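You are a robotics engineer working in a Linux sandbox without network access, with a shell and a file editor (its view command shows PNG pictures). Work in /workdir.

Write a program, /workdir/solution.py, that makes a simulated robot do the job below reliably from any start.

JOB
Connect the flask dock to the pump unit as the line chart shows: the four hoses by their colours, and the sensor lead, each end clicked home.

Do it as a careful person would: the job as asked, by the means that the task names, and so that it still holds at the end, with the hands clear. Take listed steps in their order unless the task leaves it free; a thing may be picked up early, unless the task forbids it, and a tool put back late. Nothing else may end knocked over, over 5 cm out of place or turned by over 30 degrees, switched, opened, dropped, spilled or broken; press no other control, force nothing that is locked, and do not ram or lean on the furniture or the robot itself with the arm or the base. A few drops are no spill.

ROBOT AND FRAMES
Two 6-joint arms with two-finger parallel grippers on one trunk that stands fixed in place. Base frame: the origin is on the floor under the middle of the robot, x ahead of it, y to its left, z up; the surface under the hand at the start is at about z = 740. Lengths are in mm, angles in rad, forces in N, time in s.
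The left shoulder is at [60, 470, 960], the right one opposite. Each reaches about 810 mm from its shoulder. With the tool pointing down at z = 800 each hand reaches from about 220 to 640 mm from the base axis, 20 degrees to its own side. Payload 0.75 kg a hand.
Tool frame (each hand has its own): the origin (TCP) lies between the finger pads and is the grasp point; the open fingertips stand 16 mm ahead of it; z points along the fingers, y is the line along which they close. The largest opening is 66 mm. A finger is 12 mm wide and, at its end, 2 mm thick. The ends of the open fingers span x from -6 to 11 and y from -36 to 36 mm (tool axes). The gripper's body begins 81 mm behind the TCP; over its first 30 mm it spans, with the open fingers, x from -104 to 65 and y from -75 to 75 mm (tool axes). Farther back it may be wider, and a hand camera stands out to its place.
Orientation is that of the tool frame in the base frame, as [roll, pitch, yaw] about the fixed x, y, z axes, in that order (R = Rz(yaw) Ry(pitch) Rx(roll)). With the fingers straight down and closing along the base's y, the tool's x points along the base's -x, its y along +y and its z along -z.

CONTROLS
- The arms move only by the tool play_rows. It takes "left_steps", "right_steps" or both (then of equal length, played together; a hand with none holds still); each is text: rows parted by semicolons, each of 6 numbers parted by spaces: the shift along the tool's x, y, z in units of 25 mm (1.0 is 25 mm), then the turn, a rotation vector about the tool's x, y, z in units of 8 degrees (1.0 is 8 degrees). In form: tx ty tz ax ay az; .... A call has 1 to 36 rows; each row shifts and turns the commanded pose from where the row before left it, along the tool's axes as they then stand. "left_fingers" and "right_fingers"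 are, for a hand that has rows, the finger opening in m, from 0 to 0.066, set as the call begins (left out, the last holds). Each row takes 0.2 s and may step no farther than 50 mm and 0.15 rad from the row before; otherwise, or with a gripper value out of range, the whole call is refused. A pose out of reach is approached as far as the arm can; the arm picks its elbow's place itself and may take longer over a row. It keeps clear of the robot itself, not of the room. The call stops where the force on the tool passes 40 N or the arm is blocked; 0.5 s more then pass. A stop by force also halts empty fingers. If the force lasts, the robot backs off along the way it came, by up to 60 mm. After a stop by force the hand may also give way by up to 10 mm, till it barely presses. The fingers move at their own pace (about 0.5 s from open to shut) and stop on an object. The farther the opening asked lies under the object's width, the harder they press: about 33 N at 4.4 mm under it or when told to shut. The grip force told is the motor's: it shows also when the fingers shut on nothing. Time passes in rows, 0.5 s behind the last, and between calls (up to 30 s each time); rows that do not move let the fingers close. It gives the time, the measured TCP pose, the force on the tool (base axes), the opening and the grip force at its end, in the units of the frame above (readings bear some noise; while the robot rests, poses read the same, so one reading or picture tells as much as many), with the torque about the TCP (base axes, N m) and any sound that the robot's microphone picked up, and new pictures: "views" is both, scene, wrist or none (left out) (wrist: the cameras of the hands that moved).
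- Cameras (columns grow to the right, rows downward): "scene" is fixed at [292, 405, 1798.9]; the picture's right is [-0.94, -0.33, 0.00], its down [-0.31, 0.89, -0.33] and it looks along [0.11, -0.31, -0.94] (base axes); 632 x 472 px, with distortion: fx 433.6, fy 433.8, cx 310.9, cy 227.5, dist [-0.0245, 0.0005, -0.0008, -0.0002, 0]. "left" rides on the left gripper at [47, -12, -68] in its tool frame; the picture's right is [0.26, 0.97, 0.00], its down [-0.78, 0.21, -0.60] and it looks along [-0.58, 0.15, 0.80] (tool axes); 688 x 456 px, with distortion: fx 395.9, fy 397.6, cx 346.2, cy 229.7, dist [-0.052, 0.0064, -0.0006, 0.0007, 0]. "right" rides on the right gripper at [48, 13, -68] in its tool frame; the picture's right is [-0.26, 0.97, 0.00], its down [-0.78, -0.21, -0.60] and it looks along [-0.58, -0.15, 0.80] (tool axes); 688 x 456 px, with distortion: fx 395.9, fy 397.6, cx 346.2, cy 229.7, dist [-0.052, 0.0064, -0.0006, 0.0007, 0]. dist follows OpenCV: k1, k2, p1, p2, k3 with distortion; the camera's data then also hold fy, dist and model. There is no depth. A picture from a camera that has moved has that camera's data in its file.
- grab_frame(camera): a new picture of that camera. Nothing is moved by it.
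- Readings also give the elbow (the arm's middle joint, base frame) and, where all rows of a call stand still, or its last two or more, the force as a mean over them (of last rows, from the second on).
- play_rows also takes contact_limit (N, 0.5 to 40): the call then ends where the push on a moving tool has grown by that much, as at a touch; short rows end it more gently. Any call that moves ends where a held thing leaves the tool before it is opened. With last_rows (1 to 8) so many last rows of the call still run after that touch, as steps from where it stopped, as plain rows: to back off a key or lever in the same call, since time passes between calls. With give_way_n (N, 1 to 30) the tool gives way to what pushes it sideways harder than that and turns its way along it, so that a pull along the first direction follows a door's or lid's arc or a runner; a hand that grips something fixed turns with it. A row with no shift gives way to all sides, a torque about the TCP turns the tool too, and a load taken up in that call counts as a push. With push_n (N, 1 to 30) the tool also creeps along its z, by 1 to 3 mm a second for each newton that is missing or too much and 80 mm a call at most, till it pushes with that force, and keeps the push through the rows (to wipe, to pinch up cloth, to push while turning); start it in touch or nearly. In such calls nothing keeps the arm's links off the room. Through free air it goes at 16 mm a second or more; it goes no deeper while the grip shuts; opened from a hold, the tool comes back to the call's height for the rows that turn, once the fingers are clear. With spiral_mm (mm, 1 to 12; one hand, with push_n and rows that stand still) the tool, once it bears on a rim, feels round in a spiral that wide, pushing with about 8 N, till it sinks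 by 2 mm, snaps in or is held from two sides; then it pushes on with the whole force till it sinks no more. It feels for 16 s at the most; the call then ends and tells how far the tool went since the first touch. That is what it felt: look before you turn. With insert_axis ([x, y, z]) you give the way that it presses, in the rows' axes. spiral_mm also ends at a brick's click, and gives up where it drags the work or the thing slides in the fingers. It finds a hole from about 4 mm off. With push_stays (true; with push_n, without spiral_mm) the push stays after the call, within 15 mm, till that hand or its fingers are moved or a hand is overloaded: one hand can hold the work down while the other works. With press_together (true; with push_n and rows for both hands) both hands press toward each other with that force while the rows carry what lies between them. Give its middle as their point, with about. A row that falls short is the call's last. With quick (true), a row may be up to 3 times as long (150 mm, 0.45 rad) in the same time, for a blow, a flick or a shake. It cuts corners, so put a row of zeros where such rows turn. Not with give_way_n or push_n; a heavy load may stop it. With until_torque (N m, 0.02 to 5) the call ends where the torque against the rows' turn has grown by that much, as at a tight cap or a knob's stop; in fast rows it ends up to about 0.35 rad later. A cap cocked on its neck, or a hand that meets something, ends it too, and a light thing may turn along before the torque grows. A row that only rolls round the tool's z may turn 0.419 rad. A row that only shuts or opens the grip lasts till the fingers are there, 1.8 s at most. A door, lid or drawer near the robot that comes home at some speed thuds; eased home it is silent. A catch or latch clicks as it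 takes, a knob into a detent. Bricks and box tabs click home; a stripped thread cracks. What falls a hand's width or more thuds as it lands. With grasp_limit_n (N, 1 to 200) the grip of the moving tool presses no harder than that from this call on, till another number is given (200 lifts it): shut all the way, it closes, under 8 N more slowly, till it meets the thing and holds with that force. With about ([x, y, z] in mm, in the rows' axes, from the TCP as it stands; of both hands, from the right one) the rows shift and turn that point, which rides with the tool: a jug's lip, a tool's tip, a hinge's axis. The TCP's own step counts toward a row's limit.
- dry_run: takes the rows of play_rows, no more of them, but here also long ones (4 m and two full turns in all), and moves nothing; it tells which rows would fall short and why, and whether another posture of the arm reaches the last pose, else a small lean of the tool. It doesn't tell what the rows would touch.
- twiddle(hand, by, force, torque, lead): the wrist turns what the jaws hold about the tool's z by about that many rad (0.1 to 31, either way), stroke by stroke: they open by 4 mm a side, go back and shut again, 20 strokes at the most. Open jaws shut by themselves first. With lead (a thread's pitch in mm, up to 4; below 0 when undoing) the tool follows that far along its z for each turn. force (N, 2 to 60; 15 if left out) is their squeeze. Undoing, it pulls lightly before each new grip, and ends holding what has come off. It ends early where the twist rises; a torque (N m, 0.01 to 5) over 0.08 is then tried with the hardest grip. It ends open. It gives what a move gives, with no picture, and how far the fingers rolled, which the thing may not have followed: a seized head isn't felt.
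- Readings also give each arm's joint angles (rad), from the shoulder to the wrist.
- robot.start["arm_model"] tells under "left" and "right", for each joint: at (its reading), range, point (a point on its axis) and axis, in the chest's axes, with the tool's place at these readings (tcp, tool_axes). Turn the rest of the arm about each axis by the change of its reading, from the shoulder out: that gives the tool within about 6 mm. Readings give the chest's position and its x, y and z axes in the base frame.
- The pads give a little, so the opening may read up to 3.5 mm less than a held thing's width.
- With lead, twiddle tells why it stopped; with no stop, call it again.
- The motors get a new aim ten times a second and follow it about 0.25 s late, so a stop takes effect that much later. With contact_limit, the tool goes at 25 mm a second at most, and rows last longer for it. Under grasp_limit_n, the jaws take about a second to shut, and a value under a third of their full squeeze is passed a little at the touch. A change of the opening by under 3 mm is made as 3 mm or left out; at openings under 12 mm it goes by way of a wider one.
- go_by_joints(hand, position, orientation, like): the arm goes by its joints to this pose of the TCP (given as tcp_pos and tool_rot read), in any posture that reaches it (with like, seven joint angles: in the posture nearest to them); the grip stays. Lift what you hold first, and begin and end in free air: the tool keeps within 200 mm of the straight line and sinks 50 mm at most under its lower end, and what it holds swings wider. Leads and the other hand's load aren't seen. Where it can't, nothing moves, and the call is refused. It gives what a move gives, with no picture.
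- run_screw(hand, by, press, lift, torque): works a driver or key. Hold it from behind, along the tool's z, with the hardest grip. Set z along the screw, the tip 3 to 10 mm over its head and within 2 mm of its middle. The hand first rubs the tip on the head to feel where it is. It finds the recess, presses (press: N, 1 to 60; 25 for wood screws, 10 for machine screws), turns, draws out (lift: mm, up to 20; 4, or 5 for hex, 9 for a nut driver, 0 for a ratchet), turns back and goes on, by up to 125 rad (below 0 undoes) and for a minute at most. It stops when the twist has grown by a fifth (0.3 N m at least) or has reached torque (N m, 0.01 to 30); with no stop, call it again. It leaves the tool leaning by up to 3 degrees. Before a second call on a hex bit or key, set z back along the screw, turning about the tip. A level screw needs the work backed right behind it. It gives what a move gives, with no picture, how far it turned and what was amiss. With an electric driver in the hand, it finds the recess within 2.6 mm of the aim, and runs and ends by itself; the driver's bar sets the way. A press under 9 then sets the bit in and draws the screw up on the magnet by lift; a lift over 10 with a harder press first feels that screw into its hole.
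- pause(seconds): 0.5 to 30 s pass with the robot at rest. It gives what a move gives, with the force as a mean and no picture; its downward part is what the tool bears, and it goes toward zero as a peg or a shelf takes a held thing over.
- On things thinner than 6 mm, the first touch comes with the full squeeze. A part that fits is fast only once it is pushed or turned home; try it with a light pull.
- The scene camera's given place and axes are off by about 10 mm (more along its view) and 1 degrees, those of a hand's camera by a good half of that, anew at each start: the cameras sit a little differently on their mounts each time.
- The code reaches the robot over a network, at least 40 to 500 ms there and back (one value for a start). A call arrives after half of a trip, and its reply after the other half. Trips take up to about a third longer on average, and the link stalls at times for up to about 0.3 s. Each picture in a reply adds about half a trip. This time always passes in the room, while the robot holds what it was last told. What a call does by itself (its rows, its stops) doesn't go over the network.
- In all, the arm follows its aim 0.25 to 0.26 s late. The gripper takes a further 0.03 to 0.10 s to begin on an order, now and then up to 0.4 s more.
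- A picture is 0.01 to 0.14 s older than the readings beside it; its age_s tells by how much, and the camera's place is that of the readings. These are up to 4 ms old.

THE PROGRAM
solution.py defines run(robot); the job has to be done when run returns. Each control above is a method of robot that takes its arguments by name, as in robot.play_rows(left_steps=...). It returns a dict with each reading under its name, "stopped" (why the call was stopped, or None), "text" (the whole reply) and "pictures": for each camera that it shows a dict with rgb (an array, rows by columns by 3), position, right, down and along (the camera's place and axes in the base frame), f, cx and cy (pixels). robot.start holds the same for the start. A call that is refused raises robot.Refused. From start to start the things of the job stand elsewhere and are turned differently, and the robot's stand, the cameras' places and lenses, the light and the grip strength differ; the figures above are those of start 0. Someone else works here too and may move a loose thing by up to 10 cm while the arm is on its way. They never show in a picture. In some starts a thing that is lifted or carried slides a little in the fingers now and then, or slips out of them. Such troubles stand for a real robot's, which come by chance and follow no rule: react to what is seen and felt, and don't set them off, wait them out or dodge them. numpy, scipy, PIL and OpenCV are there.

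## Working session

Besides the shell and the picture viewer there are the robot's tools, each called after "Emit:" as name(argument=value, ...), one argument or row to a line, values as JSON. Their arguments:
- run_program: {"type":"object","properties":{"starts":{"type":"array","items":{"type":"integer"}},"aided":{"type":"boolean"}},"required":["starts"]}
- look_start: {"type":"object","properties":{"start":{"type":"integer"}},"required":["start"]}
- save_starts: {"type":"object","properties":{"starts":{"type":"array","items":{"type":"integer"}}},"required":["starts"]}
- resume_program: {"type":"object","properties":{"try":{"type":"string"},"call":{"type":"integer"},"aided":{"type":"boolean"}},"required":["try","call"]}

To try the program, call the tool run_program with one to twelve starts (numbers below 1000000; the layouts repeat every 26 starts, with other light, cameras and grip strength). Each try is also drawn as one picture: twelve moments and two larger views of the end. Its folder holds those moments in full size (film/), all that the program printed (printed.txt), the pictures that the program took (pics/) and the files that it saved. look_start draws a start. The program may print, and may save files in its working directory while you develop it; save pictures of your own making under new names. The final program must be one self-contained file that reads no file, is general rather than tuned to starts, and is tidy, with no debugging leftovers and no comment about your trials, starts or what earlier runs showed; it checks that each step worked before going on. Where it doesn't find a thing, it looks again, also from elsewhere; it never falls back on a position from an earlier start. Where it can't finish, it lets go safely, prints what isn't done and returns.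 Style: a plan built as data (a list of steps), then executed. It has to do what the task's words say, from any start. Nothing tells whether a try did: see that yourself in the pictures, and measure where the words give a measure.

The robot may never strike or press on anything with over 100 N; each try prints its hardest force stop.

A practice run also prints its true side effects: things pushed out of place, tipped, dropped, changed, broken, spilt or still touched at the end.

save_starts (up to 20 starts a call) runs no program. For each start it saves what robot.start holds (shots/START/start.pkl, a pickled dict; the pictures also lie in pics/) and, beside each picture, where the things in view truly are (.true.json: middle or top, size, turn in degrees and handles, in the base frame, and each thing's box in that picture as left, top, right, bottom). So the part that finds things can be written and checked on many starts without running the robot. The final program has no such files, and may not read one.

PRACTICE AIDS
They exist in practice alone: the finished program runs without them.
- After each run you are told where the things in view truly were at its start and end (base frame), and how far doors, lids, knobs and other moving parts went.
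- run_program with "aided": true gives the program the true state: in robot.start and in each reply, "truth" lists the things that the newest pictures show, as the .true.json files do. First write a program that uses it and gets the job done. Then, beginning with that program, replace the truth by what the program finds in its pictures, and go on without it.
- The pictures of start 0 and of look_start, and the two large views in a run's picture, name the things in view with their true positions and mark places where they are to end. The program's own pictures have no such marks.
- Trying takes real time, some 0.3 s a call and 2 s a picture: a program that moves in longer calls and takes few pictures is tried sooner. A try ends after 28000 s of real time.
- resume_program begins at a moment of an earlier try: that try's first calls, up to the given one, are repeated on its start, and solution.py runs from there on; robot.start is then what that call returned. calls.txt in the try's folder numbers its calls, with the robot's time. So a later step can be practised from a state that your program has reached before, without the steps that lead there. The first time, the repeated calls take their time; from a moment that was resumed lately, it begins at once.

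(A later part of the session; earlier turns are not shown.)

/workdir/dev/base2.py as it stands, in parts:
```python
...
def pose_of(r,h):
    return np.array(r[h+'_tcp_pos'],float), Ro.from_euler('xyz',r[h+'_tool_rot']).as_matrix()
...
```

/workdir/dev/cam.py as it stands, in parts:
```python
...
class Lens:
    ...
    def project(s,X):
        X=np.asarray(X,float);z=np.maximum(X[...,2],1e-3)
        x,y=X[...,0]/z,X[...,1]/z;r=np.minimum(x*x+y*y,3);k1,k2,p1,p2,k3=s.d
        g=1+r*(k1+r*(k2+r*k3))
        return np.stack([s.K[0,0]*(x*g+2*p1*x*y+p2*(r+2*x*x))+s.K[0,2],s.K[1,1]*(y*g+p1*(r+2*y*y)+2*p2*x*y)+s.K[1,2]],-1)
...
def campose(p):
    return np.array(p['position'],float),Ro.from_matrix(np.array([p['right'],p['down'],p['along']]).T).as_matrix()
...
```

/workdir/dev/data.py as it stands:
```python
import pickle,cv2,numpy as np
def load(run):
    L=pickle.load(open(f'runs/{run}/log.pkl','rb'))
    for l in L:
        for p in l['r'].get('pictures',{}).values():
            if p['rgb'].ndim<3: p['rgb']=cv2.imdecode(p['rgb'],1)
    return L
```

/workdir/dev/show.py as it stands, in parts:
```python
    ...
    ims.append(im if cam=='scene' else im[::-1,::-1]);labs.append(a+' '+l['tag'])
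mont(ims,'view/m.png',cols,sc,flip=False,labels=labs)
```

Emit:
run_program(
  starts=[5],
)

```text
start 5: the program ran to its end; ended at 29 s after 31 calls; force stops 0; side effects: none; picture: runs/010_start5/film.png
truly, at the start (base frame, mm): red hose middle [446.0, 258.0, 747.0]; hose coupling middle [438.0, 551.0, 748.0], turned 3.0 degrees; hose coupling middle [372.0, -17.0, 749.0], turned -164.0 degrees; green hose middle [242.0, 200.0, 743.0]; hose coupling middle [225.0, 497.0, 748.0], turned -174.0 degrees; hose coupling middle [259.0, -96.0, 748.0], turned -9.0 degrees; blue hose middle [406.0, 235.0, 745.0]; hose coupling middle [369.0, 528.0, 748.0], turned 178.0 degrees; hose coupling middle [483.0, -50.0, 748.0], turned 12.0 degrees; yellow hose middle [417.0, 40.0, 744.0]; hose coupling middle [463.0, 328.0, 749.0], turned 173.0 degrees; hose coupling middle [415.0, -256.0, 748.0], turned -2.0 degrees; sensor lead middle [450.0, 18.0, 745.0]; sensor plug middle [469.0, -215.0, 747.0], turned -176.0 degrees
truly, at the end (base frame, mm): red hose middle [446.0, 258.0, 747.0]; hose coupling middle [438.0, 551.0, 748.0], turned 3.0 degrees; hose coupling middle [372.0, -17.0, 749.0], turned -164.0 degrees; green hose middle [242.0, 200.0, 743.0]; hose coupling middle [225.0, 497.0, 748.0], turned -174.0 degrees; hose coupling middle [259.0, -96.0, 748.0], turned -9.0 degrees; blue hose middle [406.0, 235.0, 745.0]; hose coupling middle [369.0, 528.0, 748.0], turned 178.0 degrees; hose coupling middle [483.0, -50.0, 748.0], turned 12.0 degrees; yellow hose middle [417.0, 40.0, 744.0]; hose coupling middle [463.0, 328.0, 749.0], turned 173.0 degrees; hose coupling middle [415.0, -256.0, 748.0], turned -2.0 degrees; sensor lead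 middle [450.0, 18.0, 745.0]; sensor plug middle [469.0, -215.0, 747.0], turned -176.0 degrees
```

```bash
cd /workdir; d=$(ls -d runs/* | tail -1); tail -n +3 $d/out.txt | cut -c1-250; python3 - $(basename $d) <<'E'
import sys; sys.path.insert(0,'dev')
from data import *; from cam import *
L=load(sys.argv[1]);ims=[]
for l in L[1:4]:
    p=l['r']['pictures']['scene'];c,C=campose(p);le=Lens(p);t,R=pose_of(l['r'],'right')
    ax=1 if abs(R[:,0]@C[:,2])>abs(R[:,1]@C[:,2]) else 0
    A,Z=np.meshgrid(np.arange(-120*2.5,120*2.5)/2.5,np.arange(-220*2.5,40*2.5)/2.5)
    P=t+A[...,None]*R[:,ax]+Z[...,None]*R[:,2]
    u=le.project((P-c)@C).astype(np.float32);im=cv2.remap(p['rgb'][...,::-1],u[...,0],u[...,1],cv2.INTER_CUBIC)
    im=(255*(im/255.)**.6).astype(np.uint8)
    im[::50,::4]=(0,0,255);im[::4,::50]=(0,0,255);im[550]=(255,0,0);im[:,300]=(255,0,0)
    cv2.putText(im,'xy'[ax]+' cam at %s'%np.round(R.T@(c-t)),(5,20),0,.6,(0,0,255),2);ims.append(im)
cv2.imwrite('view/m.png',np.hstack(ims))
E
```

```text
2 y0 t 6.6 p [ 275.1 -422.  1060.9] cmd-p [-2.  -0.9  0.7] lag [-10   3   0  13 -10 -12] F [3.5, 1.9, 1.7] op 24.0 0.0  
     miss [-2.9 -0.9  1.2] [ 0.9 -0.6  0.2]
3 y-90 t 11.4 p [ 277.4 -420.8 1057.3] cmd-p [3.9 1.9 0.8] lag [-19 -23  20  17 -10 -21] F [-3.4, -0.8, -2.2] op 24.0 0.0  
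     miss [-0.6  0.3 -2.4] [0.7 0.7 0. ]
4 y90 t 19.7 p [ 279.7 -417.6 1058.7] cmd-p [2.6 1.4 1.9] lag [-16  -9  13  15  -3  -7] F [-2.8, -0.2, -3.1] op 24.0 0.1  
     miss [ 1.7  3.5 -1. ] [0.5 0.6 0.3]
left [225, 497, 758] 23 0 left hand would fall short: row 1 (row 1: the arm would meet the robot's body; short by 55.0 mm and 0.262 rad; no clear posture reaches the last pose from here; it does w [0.3, 0.23, 2.76, -0.97, 0.47, 2.81]
left [225, 497, 758] 23 15 every row is in reach [0.23, 0.31, 2.59, -0.56, 0.66, 2.27]
left [225, 497, 758] 23 -15 left hand would fall short: row 1 (row 1: the arm would meet the robot's body; short by 81.0 mm and 0.419 rad; no clear posture reaches the last pose from here; it does w [0.41, 0.25, 2.9, -1.74, 0.48, 3.78]
left [217, 393, 758] 23 0 left hand would fall short: row 1 (row 1: the arm would meet the robot's body; short by 51.0 mm and 0.262 rad; no clear posture reaches the last pose from here; it does w [0.78, 0.28, 2.59, -0.5, 0.62, 2.81]
left [217, 393, 758] 23 15 left hand would fall short: row 1 (row 1: the arm would meet the robot's body; short by 31.0 mm and 0.157 rad; no clear posture reaches the last pose from here; it does w [0.65, 0.36, 2.46, -0.24, 0.79, 2.37]
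left [217, 393, 758] 23 -15 left hand would fall short: row 1 (row 1: the arm would meet the robot's body; short by 66.0 mm and 0.349 rad; no clear posture reaches the last pose from here) [0.96, 0.28, 2.7, -0.91, 0.56, 3.46]
left [218, 306, 758] 23 0 left hand would fall short: row 1 (row 1: the arm would meet the robot's body; short by 52.0 mm and 0.244 rad; no clear posture reaches the last pose from here; it does w [0.99, 0.38, 2.34, -0.31, 0.78, 2.82]
left [218, 306, 758] 23 15 left hand would fall short: row 1 (row 1: the arm would meet the robot's body; short by 30.0 mm and 0.14 rad; no clear posture reaches the last pose from here; it does wi [0.87, 0.45, 2.23, -0.09, 0.93, 2.45]
left [218, 306, 758] 23 -15 left hand would fall short: row 1 (row 1: the arm would meet the robot's body; short by 66.0 mm and 0.332 rad; no clear posture reaches the last pose from here) [1.14, 0.37, 2.42, -0.61, 0.72, 3.3]
left [349, 578, 758] 23 0 every row is in reach [-0.1, 0.38, 2.33, -0.85, 0.54, 2.23]
left [349, 578, 758] 23 15 every row is in reach [-0.09, 0.48, 2.15, -0.59, 0.82, 1.9]
left [349, 578, 758] 23 -15 every row is in reach [-0.12, 0.34, 2.51, -1.61, 0.37, 3.06]
right [250, -390, 758] 23 0 right hand would fall short: row 1 (row 1: the arm would meet the robot's body; short by 12.0 mm and 0.105 rad; no clear posture reaches the last pose from here; it does  [0.69, 0.32, 2.49, -0.51, 0.66, -3.56]
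right [250, -390, 758] 23 15 right hand would fall short: row 1 (row 1: the arm would meet the robot's body; short by 32.0 mm and 0.314 rad; no clear posture reaches the last pose from here; it does  [0.84, 0.3, 2.61, -0.94, 0.58, -2.94]
right [250, -390, 758] 23 -15 every row is in reach [-0.29, -2.94, 2.63, -2.93, -2.58, -1.93]
right [222, -201, 758] 23 0 right hand would fall short: row 1 (row 1: the arm would meet the robot's body; short by 13.0 mm and 0.105 rad; no clear posture reaches the last pose from here; it does  [1.13, 0.55, 1.97, -0.2, 1.0, -3.44]
right [222, -201, 758] 23 15 right hand would fall short: row 1 (row 1: the arm would meet the robot's body; short by 57.0 mm and 0.471 rad; no clear posture reaches the last pose from here; it does  [1.2, 0.29, 2.66, -1.29, 0.42, 0.65]
right [222, -201, 758] 23 -15 every row is in reach [1.03, 0.61, 1.87, 0.0, 1.14, 2.54]
right [230, -470, 758] 23 0 right hand would fall short: row 1 (row 1: the arm would meet the robot's body; short by 57.0 mm and 0.541 rad; no clear posture reaches the last pose from here; it does  [3.57, -3.09, 2.71, -1.07, 3.56, -2.15]
right [230, -470, 758] 23 15 right hand would fall short: row 1 (row 1: the arm would meet the robot's body; short by 84.0 mm and 0.82 rad; no clear posture reaches the last pose from here; it does w [1.37, -0.63, 3.37, -1.3, 0.38, -0.55]
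right [230, -470, 758] 23 -15 every row is in reach [0.34, -3.65, 4.12, -1.27, 2.84, 0.66]
right [372, -17, 758] 23 0 right hand would fall short: row 1 (row 1: joint 2 at its end (1 is at the shoulder); short by 19.0 mm and 0.105 rad; no clear posture reaches the last pose from here; it [0.82, 0.38, 1.9, -0.56, 0.03, -0.55]
right [372, -17, 758] 23 15 every row is in reach [1.11, 1.22, 0.6, 2.74, -1.59, -0.36]
right [372, -17, 758] 23 -15 right hand would fall short: row 1 (row 1: joint 2 at its end (1 is at the shoulder); short by 49.0 mm and 0.279 rad; no clear posture reaches the last pose from here; it [0.96, 1.47, 0.2, 0.11, 1.98, 2.38]
right [490, -50, 758] 23 0 right hand would fall short: row 1 (row 1: joint 2 at its end (1 is at the shoulder); short by 58.0 mm and 0.332 rad; no clear posture reaches the last pose from here; it [0.86, 1.87, 0.01, -0.33, 2.15, 2.2]
right [490, -50, 758] 23 15 right hand would fall short: row 1 (row 1: joint 2 at its end (1 is at the shoulder); short by 28.0 mm and 0.157 rad; no clear posture reaches the last pose from here; it [0.92, 1.41, 0.38, -0.38, 1.71, 2.64]
right [490, -50, 758] 23 -15 right hand would fall short: row 1 (row 1: joint 2 at its end (1 is at the shoulder); short by 95.0 mm and 0.524 rad; no clear posture reaches the last pose from here) [0.38, 1.95, 0.2, 0.5, 2.76, 1.25]
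```

View /workdir/view/m.png

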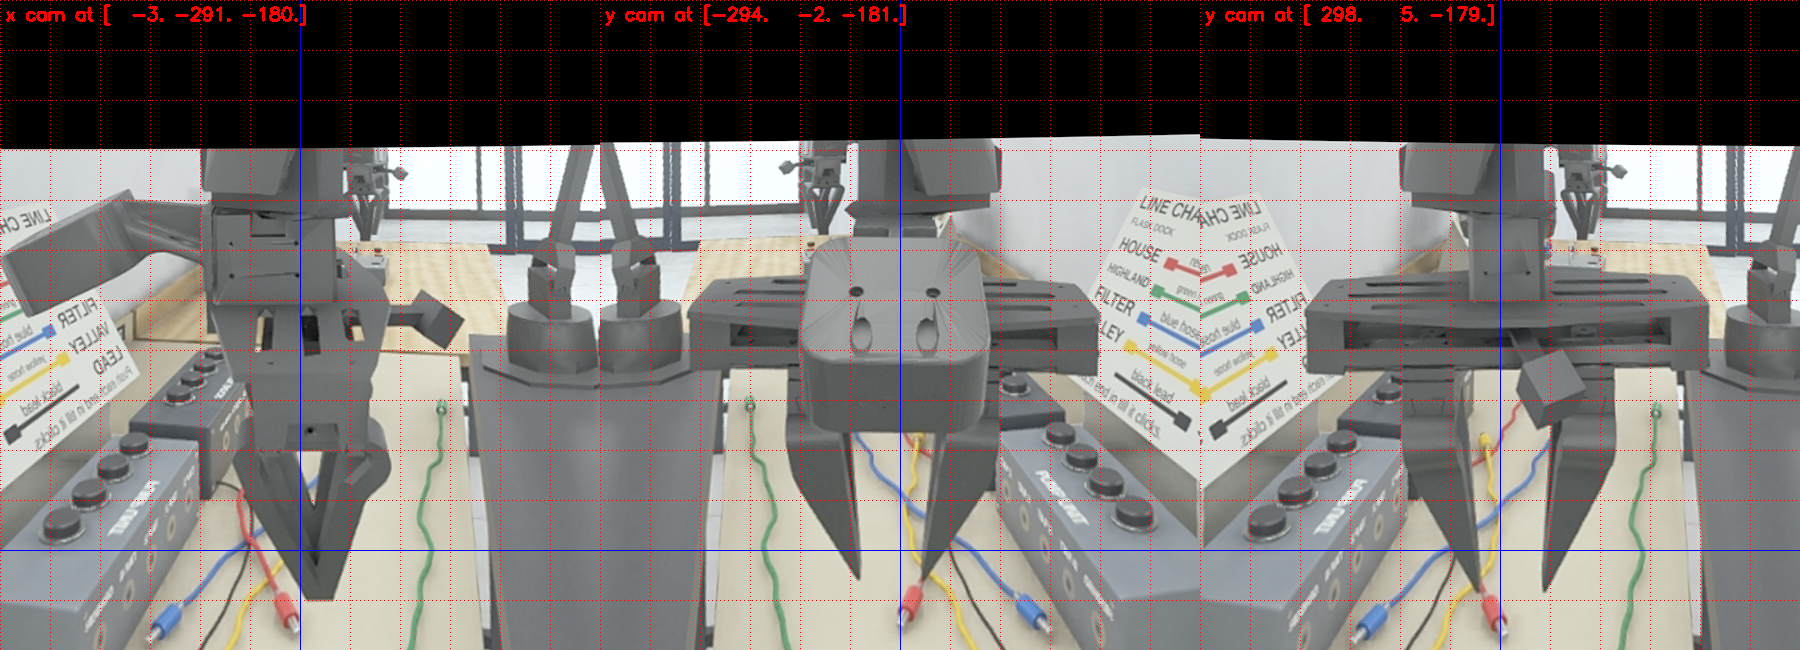

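```bash
cd /workdir; ls; ls dev runs; cat dev/base2.py; cat dev/cam.py; cat dev/data.py
```

```text
dev
pics
runs
shots
solution.py
start0
stats.py
view
dev:
base.py
base2.py
cam.py
data.py
fing.py
kin.py
mont.py
mounts.pkl
plot.py
rect.py
rect2.py
show.py
sysid.py

runs:
002_start1
004_start0
005_start1
005_start2
006_start0
006_start1
006_start2
006_start3
006_start4
006_start5
006_start6
006_start7
007_start1
008_start1
009_start1
010_start5
import numpy as np, pickle, math, cv2
from scipy.spatial.transform import Rotation as Ro
np.set_printoptions(precision=1,suppress=True,linewidth=200)
LOG=[];OUT=[]
def say(*a): OUT.append(' '.join(str(x) for x in a))
def rot(v): return Ro.from_rotvec(v).as_matrix()
def rotvec(R): return Ro.from_matrix(R).as_rotvec()
def pose_of(r,h):
    return np.array(r[h+'_tcp_pos'],float), Ro.from_euler('xyz',r[h+'_tool_rot']).as_matrix()
DOWN=np.diag([-1.,1,-1])
def ori(yaw=0,lean=0,roll=0):
    return Ro.from_euler('ZXY',[yaw,roll,-lean],degrees=True).as_matrix()@DOWN
J6=[0,1,3,4,5,6]
class Arm:
    def __init__(s,robot,h):
        s.robot=robot;s.h=h;start=robot.start
        m=start['arm_model'][h]
        s.at=np.array(m['at'])[J6]; s.pt=np.array(m['point'])[J6]+np.array(start['chest position']); s.ax=np.array(m['axis'])[J6]
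        s.ax/=np.linalg.norm(s.ax,axis=1)[:,None]
        s.tcp=np.array(m['tcp'])+np.array(start['chest position']); s.R0=Ro.from_matrix(np.array(m['tool_axes']).T).as_matrix()
        s.read(start);s.cmd=(s.p,s.R);s.b=np.zeros(6);s.w=np.array([3.5,22,10,3,5,5])*1e-3
    def fk(s,q):
        R=np.eye(3);t=np.zeros(3);A=[];P=[]
        for a,p,d in zip(s.ax,s.pt,q-s.at):
            A.append(R@a);P.append(R@p+t)
            r=rot(a*d)
            t=R@(p-r@p)+t;R=R@r
        p=R@s.tcp+t;A=np.array(A);P=np.array(P)
        return p,R@s.R0,np.vstack([np.cross(A,p-P).T,A.T])
    def ik(s,p,R,q):
        q=q.copy()
        for i in range(30):
            p0,R0,J=s.fk(q)
            e=np.r_[p-p0,rotvec(R@R0.T)]
            q+=np.clip(np.linalg.solve(J,e),-.3,.3)
            if np.abs(e).max()<1e-4:break
        return q
    def read(s,r):
        s.r=r;s.p,s.R=pose_of(r,s.h);s.q=s.ik(s.p,s.R,np.array(r[s.h+'_joint angles'])[J6])
    def play(s,poses,fingers=None,tag='',**kw):
        rows=[];p0,R0=s.cmd
        for p,R in poses:
            rows.append(np.r_[R0.T@(p-p0)/25,np.degrees(rotvec(R0.T@R))/8]);p0,R0=p,R
        a={s.h+'_steps':'; '.join(' '.join('%.4f'%v for v in r) for r in rows)}
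        if fingers is not None: a[s.h+'_fingers']=fingers/1000
        r=s.robot.play_rows(**a,**kw);s.cmd=(p0,R0);s.read(r);s.note(tag);return r
    def note(s,tag):
        r=s.r;h=s.h
        s.lag=s.q-s.ik(*s.cmd,s.q)
        say(len(LOG)+1,tag,'t',r['clock'],'p',s.p,'cmd-p',s.cmd[0]-s.p,'lag',np.round(s.lag*1e3).astype(int),'F',r[h+'_ft_force'],'op',r[h+'_opening'],r[h+'_grip_force'],r['stopped'] or '',{k:v for k,v in r.items() if k not in s.robot.start and k!='truth' and 'mean' not in k and 'allow' not in k} or '')
        LOG.append(dict(tag=tag,hand=h,cmd=s.cmd,r=r))
    def go(s,p,R,fingers=None,step=25,still=0,tag='',**kw):
        p=np.array(p,float);rv=rotvec(s.R.T@R);p0,R0=s.p,s.R
        n=max(1,int(np.ceil(np.linalg.norm(p-p0)/step)),int(np.ceil(np.linalg.norm(rv)/.09)))
        q=s.q;off=s.ik(*s.cmd,q)-q;poses=[];sg=np.zeros(6);q0=q
        for i in range(1,n+1):
            qn=s.ik(p0+(p-p0)*i/n,R0@rot(rv*i/n),q);d=qn-q
            mv=np.abs(d)>.0007;sg=np.where(mv,np.sign(d),sg);off=np.where(mv,np.sign(d)*s.w-s.b,off)
            if i==1: poses.append(s.fk(q+off)[:2])
            poses.append(s.fk(qn+off)[:2]);q=qn
        r=s.play(poses+poses[-1:]*still,fingers,tag,**kw)
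        if not r['stopped']:
            ok=(np.abs(s.q-q0)>.004)&(np.sign(s.q-q0)==sg)
            s.b=np.where(ok,s.b+.5*np.clip(s.lag+sg*s.w-s.b,-.01,.01),s.b)
        say('     miss',s.p-p,np.degrees(rotvec(s.R@R.T)))
        return r
def save():
    for l in LOG:
        l['r']=dict(l['r']);l['r']['pictures']={k:dict(p,rgb=cv2.imencode('.png',p['rgb'])[1]) for k,p in l['r'].get('pictures',{}).items()}
    pickle.dump(LOG,open('log.pkl','wb'));open('out.txt','w').write('\n'.join(OUT)+'\n')
def things(r):
    T=r['truth'];return T['things'] if isinstance(T,dict) else T
def nearest(r,p,name='hose coupling'):
    c=[t for t in things(r) if t['name']==name]
    return min(c,key=lambda t:np.linalg.norm(np.array(t['centre'])-p)) if c else None
import numpy as np, cv2
from scipy.spatial.transform import Rotation as Ro
from scipy import ndimage as ndi
def rot(v): return Ro.from_rotvec(v).as_matrix()
class Lens:
    def __init__(s,p):
        s.K=np.array([[p['f'],0,p['cx']],[0,p.get('fy',p['f']),p['cy']],[0,0,1]]);s.d=np.array(p['dist'],float)
    def project(s,X):
        X=np.asarray(X,float);z=np.maximum(X[...,2],1e-3)
        x,y=X[...,0]/z,X[...,1]/z;r=np.minimum(x*x+y*y,3);k1,k2,p1,p2,k3=s.d
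        g=1+r*(k1+r*(k2+r*k3))
        return np.stack([s.K[0,0]*(x*g+2*p1*x*y+p2*(r+2*x*x))+s.K[0,2],s.K[1,1]*(y*g+p1*(r+2*y*y)+2*p2*x*y)+s.K[1,2]],-1)
    def rays(s,uv):
        n=cv2.undistortPoints(np.asarray(uv,float).reshape(-1,1,2),s.K,s.d).reshape(-1,2)
        return np.c_[n,np.ones(len(n))]
def campose(p):
    return np.array(p['position'],float),Ro.from_matrix(np.array([p['right'],p['down'],p['along']]).T).as_matrix()
def pose_of(r,h):
    return np.array(r[h+'_tcp_pos'],float), Ro.from_euler('xyz',r[h+'_tool_rot']).as_matrix()
def mount(r,h):
    p,R=pose_of(r,h);c,C=campose(r['pictures'][h]);return R.T@(c-p),R.T@C
def sample(im,uv):
    return ndi.map_coordinates(im,[uv[...,1],uv[...,0]],order=1,mode='nearest')
import pickle,cv2,numpy as np
def load(run):
    L=pickle.load(open(f'runs/{run}/log.pkl','rb'))
    for l in L:
        for p in l['r'].get('pictures',{}).values():
            if p['rgb'].ndim<3: p['rgb']=cv2.imdecode(p['rgb'],1)
    return L
```

```bash
cd /workdir; cat dev/fing.py; cat dev/rect.py; cat dev/show.py; cat dev/mont.py; cat dev/plot.py; nproc; free -g
```

```text
import sys; sys.path.insert(0,'dev')
from data import *; from cam import *
from scipy.optimize import least_squares
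np.set_printoptions(precision=2,suppress=True,linewidth=200)
obs=[];keys={}
for st in range(8):
    L=load(f'006_start{st}')
    for h in('left','right'):
        ls=[l for l in L[1:] if l['hand']==h and l['r']['pictures']]
        g=np.max([l['r']['pictures'][h]['rgb'].astype(float).max(2) for l in ls[:3]],0)
        keys[st,h]=len(keys)
        ms=[mount(l['r'],h) for l in ls]
        if st<2: print(h,np.array([m[0] for m in ms]).T, mount(L[0]['r'],h)[0])
        obs.append(dict(k=keys[st,h],g=g,op=ls[0]['r'][h+'_opening'],m=ms[0],lens=Lens(ls[0]['r']['pictures'][h])))
L=load('004_start0')
for l in L:
    if l['tag'] in('op40','op17'):
        h=l['hand'];p=l['r']['pictures'][h]
        obs.append(dict(k=keys[0,h],g=p['rgb'].astype(float).max(2),op=l['r'][h+'_opening'],m=obs[keys[0,h]]['m'],lens=Lens(p)))
o=obs[0]
for uv,y in (((218,253),33),((162,0),33),((203,284),33),((0,146),45),((469,311),-33),((468,350),-33),((620,0),-33)):
    d=o['m'][1]@o['lens'].rays([687-uv[0],455-uv[1]])[0];print(uv,o['m'][0]+d*(y-o['m'][0][1])/d[1])
def model(g,op):
    xa,za,xb,zb,xa2,ya2,t,xb2,yb2=g;w=op/2
    segs=[]
    for s in(1,-1):
        A=np.array([xa,s*w,za]);B=np.array([xb,s*w,zb]);A2=np.array([xa2,s*(w+ya2),-25]);B1=np.array([xb,s*(w+t),zb]);B2=np.array([xb2,s*(w+yb2),-25])
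        segs+=[(A,A2,np.linspace(.05,.95,19),s),(B,A,np.linspace(.15,.85,8),s),(B2,B1,np.linspace(.15,.95,19),s)]
    P=np.vstack([a+np.outer(t,b-a) for a,b,t,s in segs]);T=np.vstack([np.tile(s*(b-a)/np.linalg.norm(b-a),(len(t),1)) for a,b,t,s in segs])
    return P,T
def proj(o,g,d):
    P,T=model(g,o['op']);c=o['m'][0]+d[:3];C=o['m'][1]@rot(d[3:])
    u=o['lens'].project((P-c)@C);t=o['lens'].project((P+T*.1-c)@C)-u;t/=np.linalg.norm(t,axis=1)[:,None]
    return u,-np.c_[t[:,1],-t[:,0]]
g0=g=np.array([-2,19,9,19,-11,0,1.2,18,10.]);D=np.zeros((16,6))
def search(o,u,n,R):
    s=np.arange(-R-3,R+3.01,.5);pr=sample(o['g'],u[:,None]+s[None,:,None]*n[:,None])
    gr=pr[:,6:]-pr[:,:-6];sc=gr*(pr[:,:-6]<90);i=np.clip(sc.argmax(1),3,len(s)-10);k=np.arange(len(u))
    w=np.array([np.maximum(pr[k,i+j+1]-pr[k,i+j],0) for j in range(-2,8)]).T
    e=(w*np.array([s[i+j]+.25 for j in range(-2,8)]).T).sum(1)/(w.sum(1)+1e-9)
    ok=(sc.max(1)>40)&(u[:,0]>4)&(u[:,0]<683)&(u[:,1]>4)&(u[:,1]<451)
    return u+e[:,None]*n,ok
u,n=proj(obs[0],g,D[0]);print((sample(obs[0]['g'],u+25*n)-sample(obs[0]['g'],u-25*n)).mean())
for R in(40,25,12,5,3,3):
    M=[]
    for o in obs:
        u,n=proj(o,g,D[o['k']]);q,ok=search(o,u,n,R)
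        if o['op']<60 and R>12: ok[:]=False
        M.append((q,n,ok))
    def res(x):
        g=x[:9];D=x[9:].reshape(-1,6)*[1,1,1,.002,.002,.002]
        r=np.concatenate([(((proj(o,g,D[o['k']])[0]-q)*n).sum(1))[ok] for o,(q,n,ok) in zip(obs,M)])
        return np.r_[np.sign(r)*np.sqrt(np.log1p((r/(R/6))**2)),x[9:]/4,(g-g0)*R/40]
    s=least_squares(res,np.r_[g,(D/[1,1,1,.002,.002,.002]).ravel()],max_nfev=15);g=s.x[:9];D=s.x[9:].reshape(-1,6)*[1,1,1,.002,.002,.002]
    r=[(((proj(o,g,D[o['k']])[0]-q)*n).sum(1))[ok] for o,(q,n,ok) in zip(obs,M)]
    print(R,g,np.array([np.median(np.abs(x)) if len(x) else -1 for x in r]))
print(np.c_[D[:,:3],np.degrees(D[:,3:])])
pickle.dump((g,{k:(obs[i]['m'][0]+D[i,:3],obs[i]['m'][1]@rot(D[i,3:])) for k,i in keys.items()}),open('dev/mounts.pkl','wb'))
import sys; sys.path.insert(0,'dev')
from data import *; from cam import *
np.set_printoptions(precision=1,suppress=True,linewidth=200)
g,M=pickle.load(open('dev/mounts.pkl','rb'))
ANC={0:(560,98),1:(510,48),2:(510,148),3:(510,148),4:(510,148),5:(510,198),6:(510,248),7:(510,98)}
def truecam(l,st):
    h=l['hand'];p,R=pose_of(l['r'],h);return p+R@M[st,h][0],R@M[st,h][1]
def rings(rgb):
    f=cv2.GaussianBlur(rgb.astype(np.float32),(0,0),0.7);s=f[...,0]*1.5-f[...,2]*.8
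    out=[]
    for th in (45,55,65,80,95):
        cs,hi=cv2.findContours((s>th).astype(np.uint8),cv2.RETR_CCOMP,cv2.CHAIN_APPROX_NONE)
        for c,h in zip(cs,hi[0]):
            if h[3]<0 and h[2]>=0 and 50<len(c)<300:
                e=cv2.fitEllipse(c);a=cv2.contourArea(c)
                if abs(a/(np.pi/4*e[1][0]*e[1][1])-1)<.03 and min(e[1])/max(e[1])>.5 and all(np.hypot(e[0][0]-o[0][0],e[0][1]-o[0][1])>5 for o in out): out.append(e)
    return sorted(out)
if __name__=='__main__':
  ims=[]
  for st in (0,2,3):
    L=load(f'006_start{st}')
    for l in L:
        if l['tag'] in('far','mid','near'):
            h=l['hand'];p=l['r']['pictures'][h];c,C=truecam(l,st);le=Lens(p);ax,ay=ANC[st]
            es=rings(p['rgb'])
            if not es: continue
            d=le.rays([e[0] for e in es])@C.T;P=c+d*((ax-c[0])/d[:,0])[:,None]
            print(st,h,l['tag'],P[:,1]-ay,P[:,2],np.array([max(e[1]) for e in es])*((P-c)@C[:,2])/396)
import sys,glob; sys.path.insert(0,'dev')
from data import *; from mont import mont
run=sys.argv[1];cols=int(sys.argv[2]);sc=float(sys.argv[3])
L=load(run);ims=[];labs=[]
for a in sys.argv[4:]:
    l=L[int(a.rstrip('s'))-1];cam='scene' if a.endswith('s') else l['hand']
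    im=l['r']['pictures'][cam]['rgb'][...,::-1]
    ims.append(im if cam=='scene' else im[::-1,::-1]);labs.append(a+' '+l['tag'])
mont(ims,'view/m.png',cols,sc,flip=False,labels=labs)
import sys,cv2,numpy as np,os
def mont(files,out,cols=2,scale=1.0,flip=True,labels=None):
    ims=[]
    for k,f in enumerate(files):
        im=cv2.imread(f) if isinstance(f,str) else f
        if flip and not (isinstance(f,str) and ('scene' in f or 'film' in f)): im=im[::-1,::-1]
        im=cv2.resize(np.ascontiguousarray(im),None,fx=scale,fy=scale,interpolation=cv2.INTER_AREA if scale<1 else cv2.INTER_CUBIC)
        lab=labels[k] if labels else (os.path.basename(f)[:-4] if isinstance(f,str) else str(k))
        cv2.putText(im,lab,(3,16),0,0.55,(0,0,255),2)
        ims.append(im)
    H=max(i.shape[0] for i in ims);W=max(i.shape[1] for i in ims)
    ims=[cv2.copyMakeBorder(i,0,H-i.shape[0],0,W-i.shape[1],0) for i in ims]
    while len(ims)%cols: ims.append(np.zeros_like(ims[0]))
    cv2.imwrite(out,np.vstack([np.hstack(ims[k:k+cols]) for k in range(0,len(ims),cols)]))
if __name__=='__main__':
    d=sys.argv[1];cols=int(sys.argv[2]);sc=float(sys.argv[3])
    mont([f'{d}/pics/{n}.png' for n in sys.argv[4:]],'view/m.png',cols,sc)
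import cv2,numpy as np
def panel(series,w=420,h=170,xlim=None,ylim=None,title='',line=False):
    im=np.full((h,w,3),255,np.uint8)
    X=np.concatenate([s[0] for s in series]);Y=np.concatenate([s[1] for s in series])
    x0,x1=xlim or (X.min(),X.max());y0,y1=ylim or (Y.min(),Y.max())
    dy=(y1-y0)*.05+1e-9;y0-=dy;y1+=dy
    f=lambda x,y:(int((np.clip(x,x0,x1)-x0)/(x1-x0+1e-9)*(w-10)+5),int(h-(y-y0)/(y1-y0)*h))
    cv2.line(im,f(x0,0),f(x1,0),(200,200,200));cv2.line(im,f(0,y0),f(0,y1),(200,200,200))
    cols=[(255,0,0),(0,0,255),(0,150,0),(0,0,0),(200,0,200),(0,150,200)]
    for s,c in zip(series,cols):
        pts=[f(x,y) for x,y in zip(*s)]
        for p in pts: cv2.circle(im,p,2,c,-1)
        if line: cv2.polylines(im,[np.array(pts)],False,c)
    cv2.putText(im,f'{title} x[{x0:.3g},{x1:.3g}] y[{y0:.3g},{y1:.3g}]',(3,12),0,0.42,(0,0,0),1)
    cv2.rectangle(im,(0,0),(w-1,h-1),(0,0,0))
    return im
def grid(ps,cols,out='view/m.png'):
    while len(ps)%cols: ps.append(np.full_like(ps[0],255))
    cv2.imwrite(out,np.vstack([np.hstack(ps[k:k+cols]) for k in range(0,len(ps),cols)]))
2
               total        used        free      shared  buff/cache   available
Mem:               3           0           3           0           0           3
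Swap:              0           0           0
```

View /workdir/start0/pics/000_scene.png

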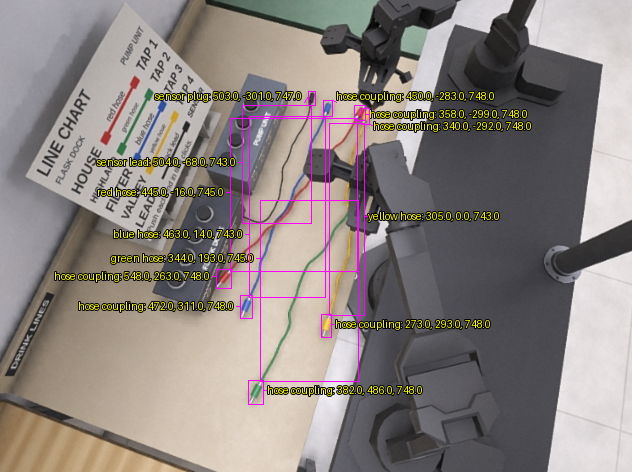

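```bash
cd /workdir; cat runs/009_start1/out.txt | cut -c1-260 | grep -v miss; cat solution.py | tail -30; ls runs/009_start1 runs/009_start1/film
```

```text
1  t 2.9 p [ 328.3 -399.5 1049.8] cmd-p [-1.1 -2.2  3.3] lag [ 1 17 -5  8  5  3] F [5.4, 1.3, 0.9] op 65.9 0.1  
2 hover t 7.5 p [299.9 253.5 837.5] cmd-p [-1.5  4.5 -6.8] lag [  2 -16  -9   7   6  -8] F [1.1, -0.8, 2.4] op 30.0 0.0  
3 low t 9.2 p [301.1 253.4 783.9] cmd-p [-3.3  5.  -6.9] lag [  0 -17 -10   6   6  -5] F [0.5, -1.6, 1.5] op 30.0 0.0  
4 touch t 11.2 p [300.8 254.4 759.1] cmd-p [-3.9  3.8 -6.6] lag [ -3 -17  -8   5   7  -3] F [-0.1, -1.1, 1.5] op 30.0 0.0  
5 shut t 13.2 p [300.4 254.4 758.1] cmd-p [-3.5  3.8 -5.6] lag [ -3 -15  -7   5   4  -2] F [-0.9, 0.5, 5.4] op 15.4 32.8  
6 lift t 15.2 p [301.4 252.1 840.1] cmd-p [ 2.4 -3.2  8.5] lag [-1 22  6 -1 -5  5] F [0.1, 0.4, -4.0] op 15.4 32.4  
7 carry t 20.0 p [419.1 149.7 826.4] cmd-p [ 2.4 -0.  -3.4] lag [  3 -11   5   7   7   0] F [-2.9, 3.7, 1.3] op 15.2 33.0  
8 stand t 21.5 p [438.4 143.6 793.3] cmd-p [ 3.5  0.7 -3.7] lag [  5 -13   8   7   6   0] F [-3.3, 3.9, 1.9] op 15.2 32.7  
{'name': 'hose coupling', 'centre': [439.0, 152.0, 781.0], 'size': [17.0, 17.0, 54.0], 'yaw': 107.0, 'tilt': 87, 'foot_top_z': [770.0, 792.0]}
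9 front t 23.3 p [463.4 142.  792.7] cmd-p [ 2.2  1.7 -3.7] lag [  5 -14  14  -3 -11  13] F [-3.8, 4.0, 0.2] op 15.2 32.3  
{'name': 'hose coupling', 'centre': [464.0, 150.0, 780.0], 'size': [17.0, 17.0, 54.0], 'yaw': 106.0, 'tilt': 87, 'foot_top_z': [769.0, 792.0]}
10 front t 24.6 p [471.3 142.  793.6] cmd-p [ 1.7  2.  -3.5] lag [  4 -12  10   0  -9  12] F [-4.3, 3.6, 1.2] op 15.2 33.3  
{'name': 'hose coupling', 'centre': [471.0, 150.0, 781.0], 'size': [17.0, 17.0, 54.0], 'yaw': 107.0, 'tilt': 87, 'foot_top_z': [770.0, 793.0]}
11 front t 26.1 p [477.9 142.  794. ] cmd-p [ 2.1  2.  -3.5] lag [  3 -11   7   7  -4  -4] F [-4.0, 4.2, 1.2] op 15.2 33.2  
{'name': 'hose coupling', 'centre': [478.0, 150.0, 782.0], 'size': [17.0, 17.0, 54.0], 'yaw': 107.0, 'tilt': 87, 'foot_top_z': [770.0, 793.0]}
12 push t 27.5 p [480.4 142.1 794.5] cmd-p [ 1.6  1.9 -4. ] lag [  3 -11   6   8  -3  -6] F [-4.6, 3.7, 1.0] op 15.2 33.5  
13 push t 28.8 p [482.2 141.4 794.7] cmd-p [ 1.8  2.6 -4.2] lag [  4 -11   5   8  -2  -7] F [-5.5, 4.5, 1.0] op 15.2 32.4  
14 push t 30.0 p [483.  141.5 793.7] cmd-p [ 3.   2.5 -3.2] lag [  5 -11   8   8  -3  -5] F [-6.5, 4.0, 1.6] op 15.2 33.0  
{'name': 'hose coupling', 'centre': [483.0, 149.0, 781.0], 'size': [17.0, 17.0, 54.0], 'yaw': 107.0, 'tilt': 87, 'foot_top_z': [770.0, 793.0]}
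15 push t 31.4 p [483.2 141.5 793.7] cmd-p [ 4.8  2.5 -3.2] lag [  7 -12   9  12   3  -4] F [-8.5, 5.7, 1.6] op 15.2 32.9  
16 push t 32.6 p [483.5 141.6 793. ] cmd-p [ 6.5  2.4 -2.5] lag [  9 -12  11  15   7  -2] F [-9.6, 5.5, 3.4] op 15.2 33.2  
17 push t 33.9 p [483.6 140.2 791.4] cmd-p [ 8.4  3.8 -0.9] lag [ 11 -10  12  21   5  -3] F [-15.8, 6.6, 3.6] op 15.2 33.2  
{'name': 'hose coupling', 'centre': [483.0, 148.0, 779.0], 'size': [17.0, 17.0, 54.0], 'yaw': 111.0, 'tilt': 86, 'foot_top_z': [767.0, 791.0]}
18 push t 35.3 p [483.7 139.8 791. ] cmd-p [10.3  4.2 -0.5] lag [ 14 -12  16  21   6   1] F [-17.2, 6.7, 3.7] op 15.2 33.1  
19 push t 36.5 p [484.1 138.9 789.8] cmd-p [11.9  5.1  0.7] lag [17 -9 15 25  9 -1] F [-19.9, 8.4, 5.5] op 15.2 32.7  
20 push t 37.6 p [483.9 138.4 789. ] cmd-p [14.1  5.6  1.5] lag [19 -9 17 29 13 -4] F [-20.7, 8.6, 5.2] op 15.2 33.4  
{'name': 'hose coupling', 'centre': [483.0, 145.0, 777.0], 'size': [17.0, 17.0, 54.0], 'yaw': 112.0, 'tilt': 86, 'foot_top_z': [765.0, 789.0]}
21 push t 39.0 p [484.1 137.7 788.4] cmd-p [15.9  6.3  2.1] lag [ 23 -10  21  28  11   0] F [-23.6, 9.2, 5.8] op 15.2 33.1  
22 push t 40.3 p [484.4 137.1 787.3] cmd-p [17.6  6.9  3.2] lag [25 -8 19 33 18  0] F [-26.1, 10.1, 5.7] op 15.2 33.4  
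23 push t 41.5 p [484.5 136.8 786.9] cmd-p [19.5  7.2  3.6] lag [ 28 -10  23  33  18   2] F [-28.0, 9.8, 6.0] op 15.2 33.0  
{'name': 'hose coupling', 'centre': [483.0, 144.0, 775.0], 'size': [17.0, 17.0, 54.0], 'yaw': 114.0, 'tilt': 85, 'foot_top_z': [763.0, 787.0]}
24 push t 42.8 p [484.7 136.  785.5] cmd-p [21.3  8.   5. ] lag [31 -8 25 34 18  3] F [-30.1, 10.4, 6.8] op 15.2 33.5  
25 pushed t 43.8 p [484.7 135.8 785.2] cmd-p [21.3  8.2  5.3] lag [30 -7 23 37 19  0] F [-27.6, 9.0, 5.3] op 15.2 33.1  
{'name': 'hose coupling', 'centre': [483.0, 143.0, 773.0], 'size': [17.0, 17.0, 54.0], 'yaw': 108.0, 'tilt': 87, 'foot_top_z': [762.0, 785.0]}
        if not r['stopped']:
            ok=(np.abs(s.q-q0)>.004)&(np.sign(s.q-q0)==sg)
            s.b=np.where(ok,s.b+.5*np.clip(s.lag+sg*s.w-s.b,-.01,.01),s.b)
        say('     miss',s.p-p,np.degrees(rotvec(s.R@R.T)))
        return r
def save():
    for l in LOG:
        l['r']=dict(l['r']);l['r']['pictures']={k:dict(p,rgb=cv2.imencode('.png',p['rgb'])[1]) for k,p in l['r'].get('pictures',{}).items()}
    pickle.dump(LOG,open('log.pkl','wb'));open('out.txt','w').write('\n'.join(OUT)+'\n')
def things(r):
    T=r['truth'];return T['things'] if isinstance(T,dict) else T
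def nearest(r,p,name='hose coupling'):
    c=[t for t in things(r) if t['name']==name]
    return min(c,key=lambda t:np.linalg.norm(np.array(t['centre'])-p)) if c else None
def run(robot):
    try:
        a=Arm(robot,'left');b=Arm(robot,'right')
        s=robot.start['pictures']['scene'];c=np.array(s['position']);d=np.array(s['along'])
        a.go([330,400,1050],ori(0))
        p=c+d*330
        for yaw in (0,-90,90):
            R=ori(yaw+np.degrees(np.arctan2(d[1],d[0]))-90,0)
            b.go(p-[0,0,30],R,fingers=24,views='scene',tag='y%d'%yaw)
        for h,p,yaw in (('left',[225,497,758],90),('left',[217,393,758],90),('left',[218,306,758],90),('left',[349,578,758],90),('right',[250,-390,758],-90),('right',[222,-201,758],-90),('right',[230,-470,758],-90),('right',[372,-17,758],-90),('right',[490,-50,758],-90)):
            arm=a if h=='left' else b
            for lean,roll in ((23,0),(23,15),(23,-15)):
                R=ori(yaw,lean,roll);p0,R0=arm.cmd
                row=np.r_[R0.T@(np.array(p)-p0)/25,np.degrees(rotvec(R0.T@R))/8]
                r=robot.dry_run(**{h+'_steps':' '.join('%.3f'%v for v in row)});say(h,p,lean,roll,r['text'][:170],np.round(arm.ik(np.array(p,float),R,arm.q),2).tolist())
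    finally: save()
runs/009_start1:
calls.txt
film
film.png
log.pkl
out.txt
pics
printed.txt
solution.py

runs/009_start1/film:
00_0s.png
01_8s.png
02_8s.png
03_13s.png
04_20s.png
05_26s.png
06_26s.png
07_31s.png
08_36s.png
09_42s.png
10_42s.png
11_44s.png
```

```bash
cd /workdir; sed -n '/^def run/,$p' runs/009_start1/solution.py; cat runs/009_start1/calls.txt | cut -c1-200 | head -14; python dev/show.py 009_start1 2 1 9 11 2>&1 | tail -1
```

```text
def run(robot):
    try:
        a=Arm(robot,'left');b=Arm(robot,'right')
        b.go([330,-400,1050],ori(0))
        c=np.array([301,256,748.]);R=ori(88,21)
        g=np.array([1,0,12.])
        a.go(c+[0,0,80]-R@g,R,fingers=30,tag='hover')
        a.go(c+[0,0,25]-R@g,R,tag='low')
        a.go(c+[0,0,0]-R@g,R,step=5,tag='touch')
        a.play([a.cmd]*5,fingers=0,tag='shut')
        a.go(a.p+[0,0,80],R,tag='lift')
        R=ori(0,21)
        a.go([420,150,830],R,tag='carry')
        a.go([440,144,795],R,views='wrist',tag='stand');t=nearest(a.r,a.p);say(t)
        for x in (465,472,478):
            a.go(a.p+np.array([x,150,782])-t['centre'],R,step=10,views='wrist',tag='front');t=nearest(a.r,a.p);say(t)
        for k in range(16):
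            a.play([(a.cmd[0]+[2,0,0],a.cmd[1])]*2,tag='push',views='wrist' if k%3==2 else 'none')
            if k%3==2: say(nearest(a.r,a.p))
            if a.r['left_ft_force'][0]<-30:break
        a.play([a.cmd],views='wrist',tag='pushed');t=nearest(a.r,a.p);say(t)
    finally: save()
1 2.9 s play_rows
2 7.5 s play_rows
3 9.2 s play_rows
4 11.2 s play_rows
5 13.2 s play_rows
6 15.2 s play_rows
7 20.0 s play_rows
8 21.5 s play_rows
9 23.3 s play_rows
10 24.6 s play_rows
11 26.1 s play_rows
12 27.5 s play_rows
13 28.8 s play_rows
14 30.0 s play_rows
```

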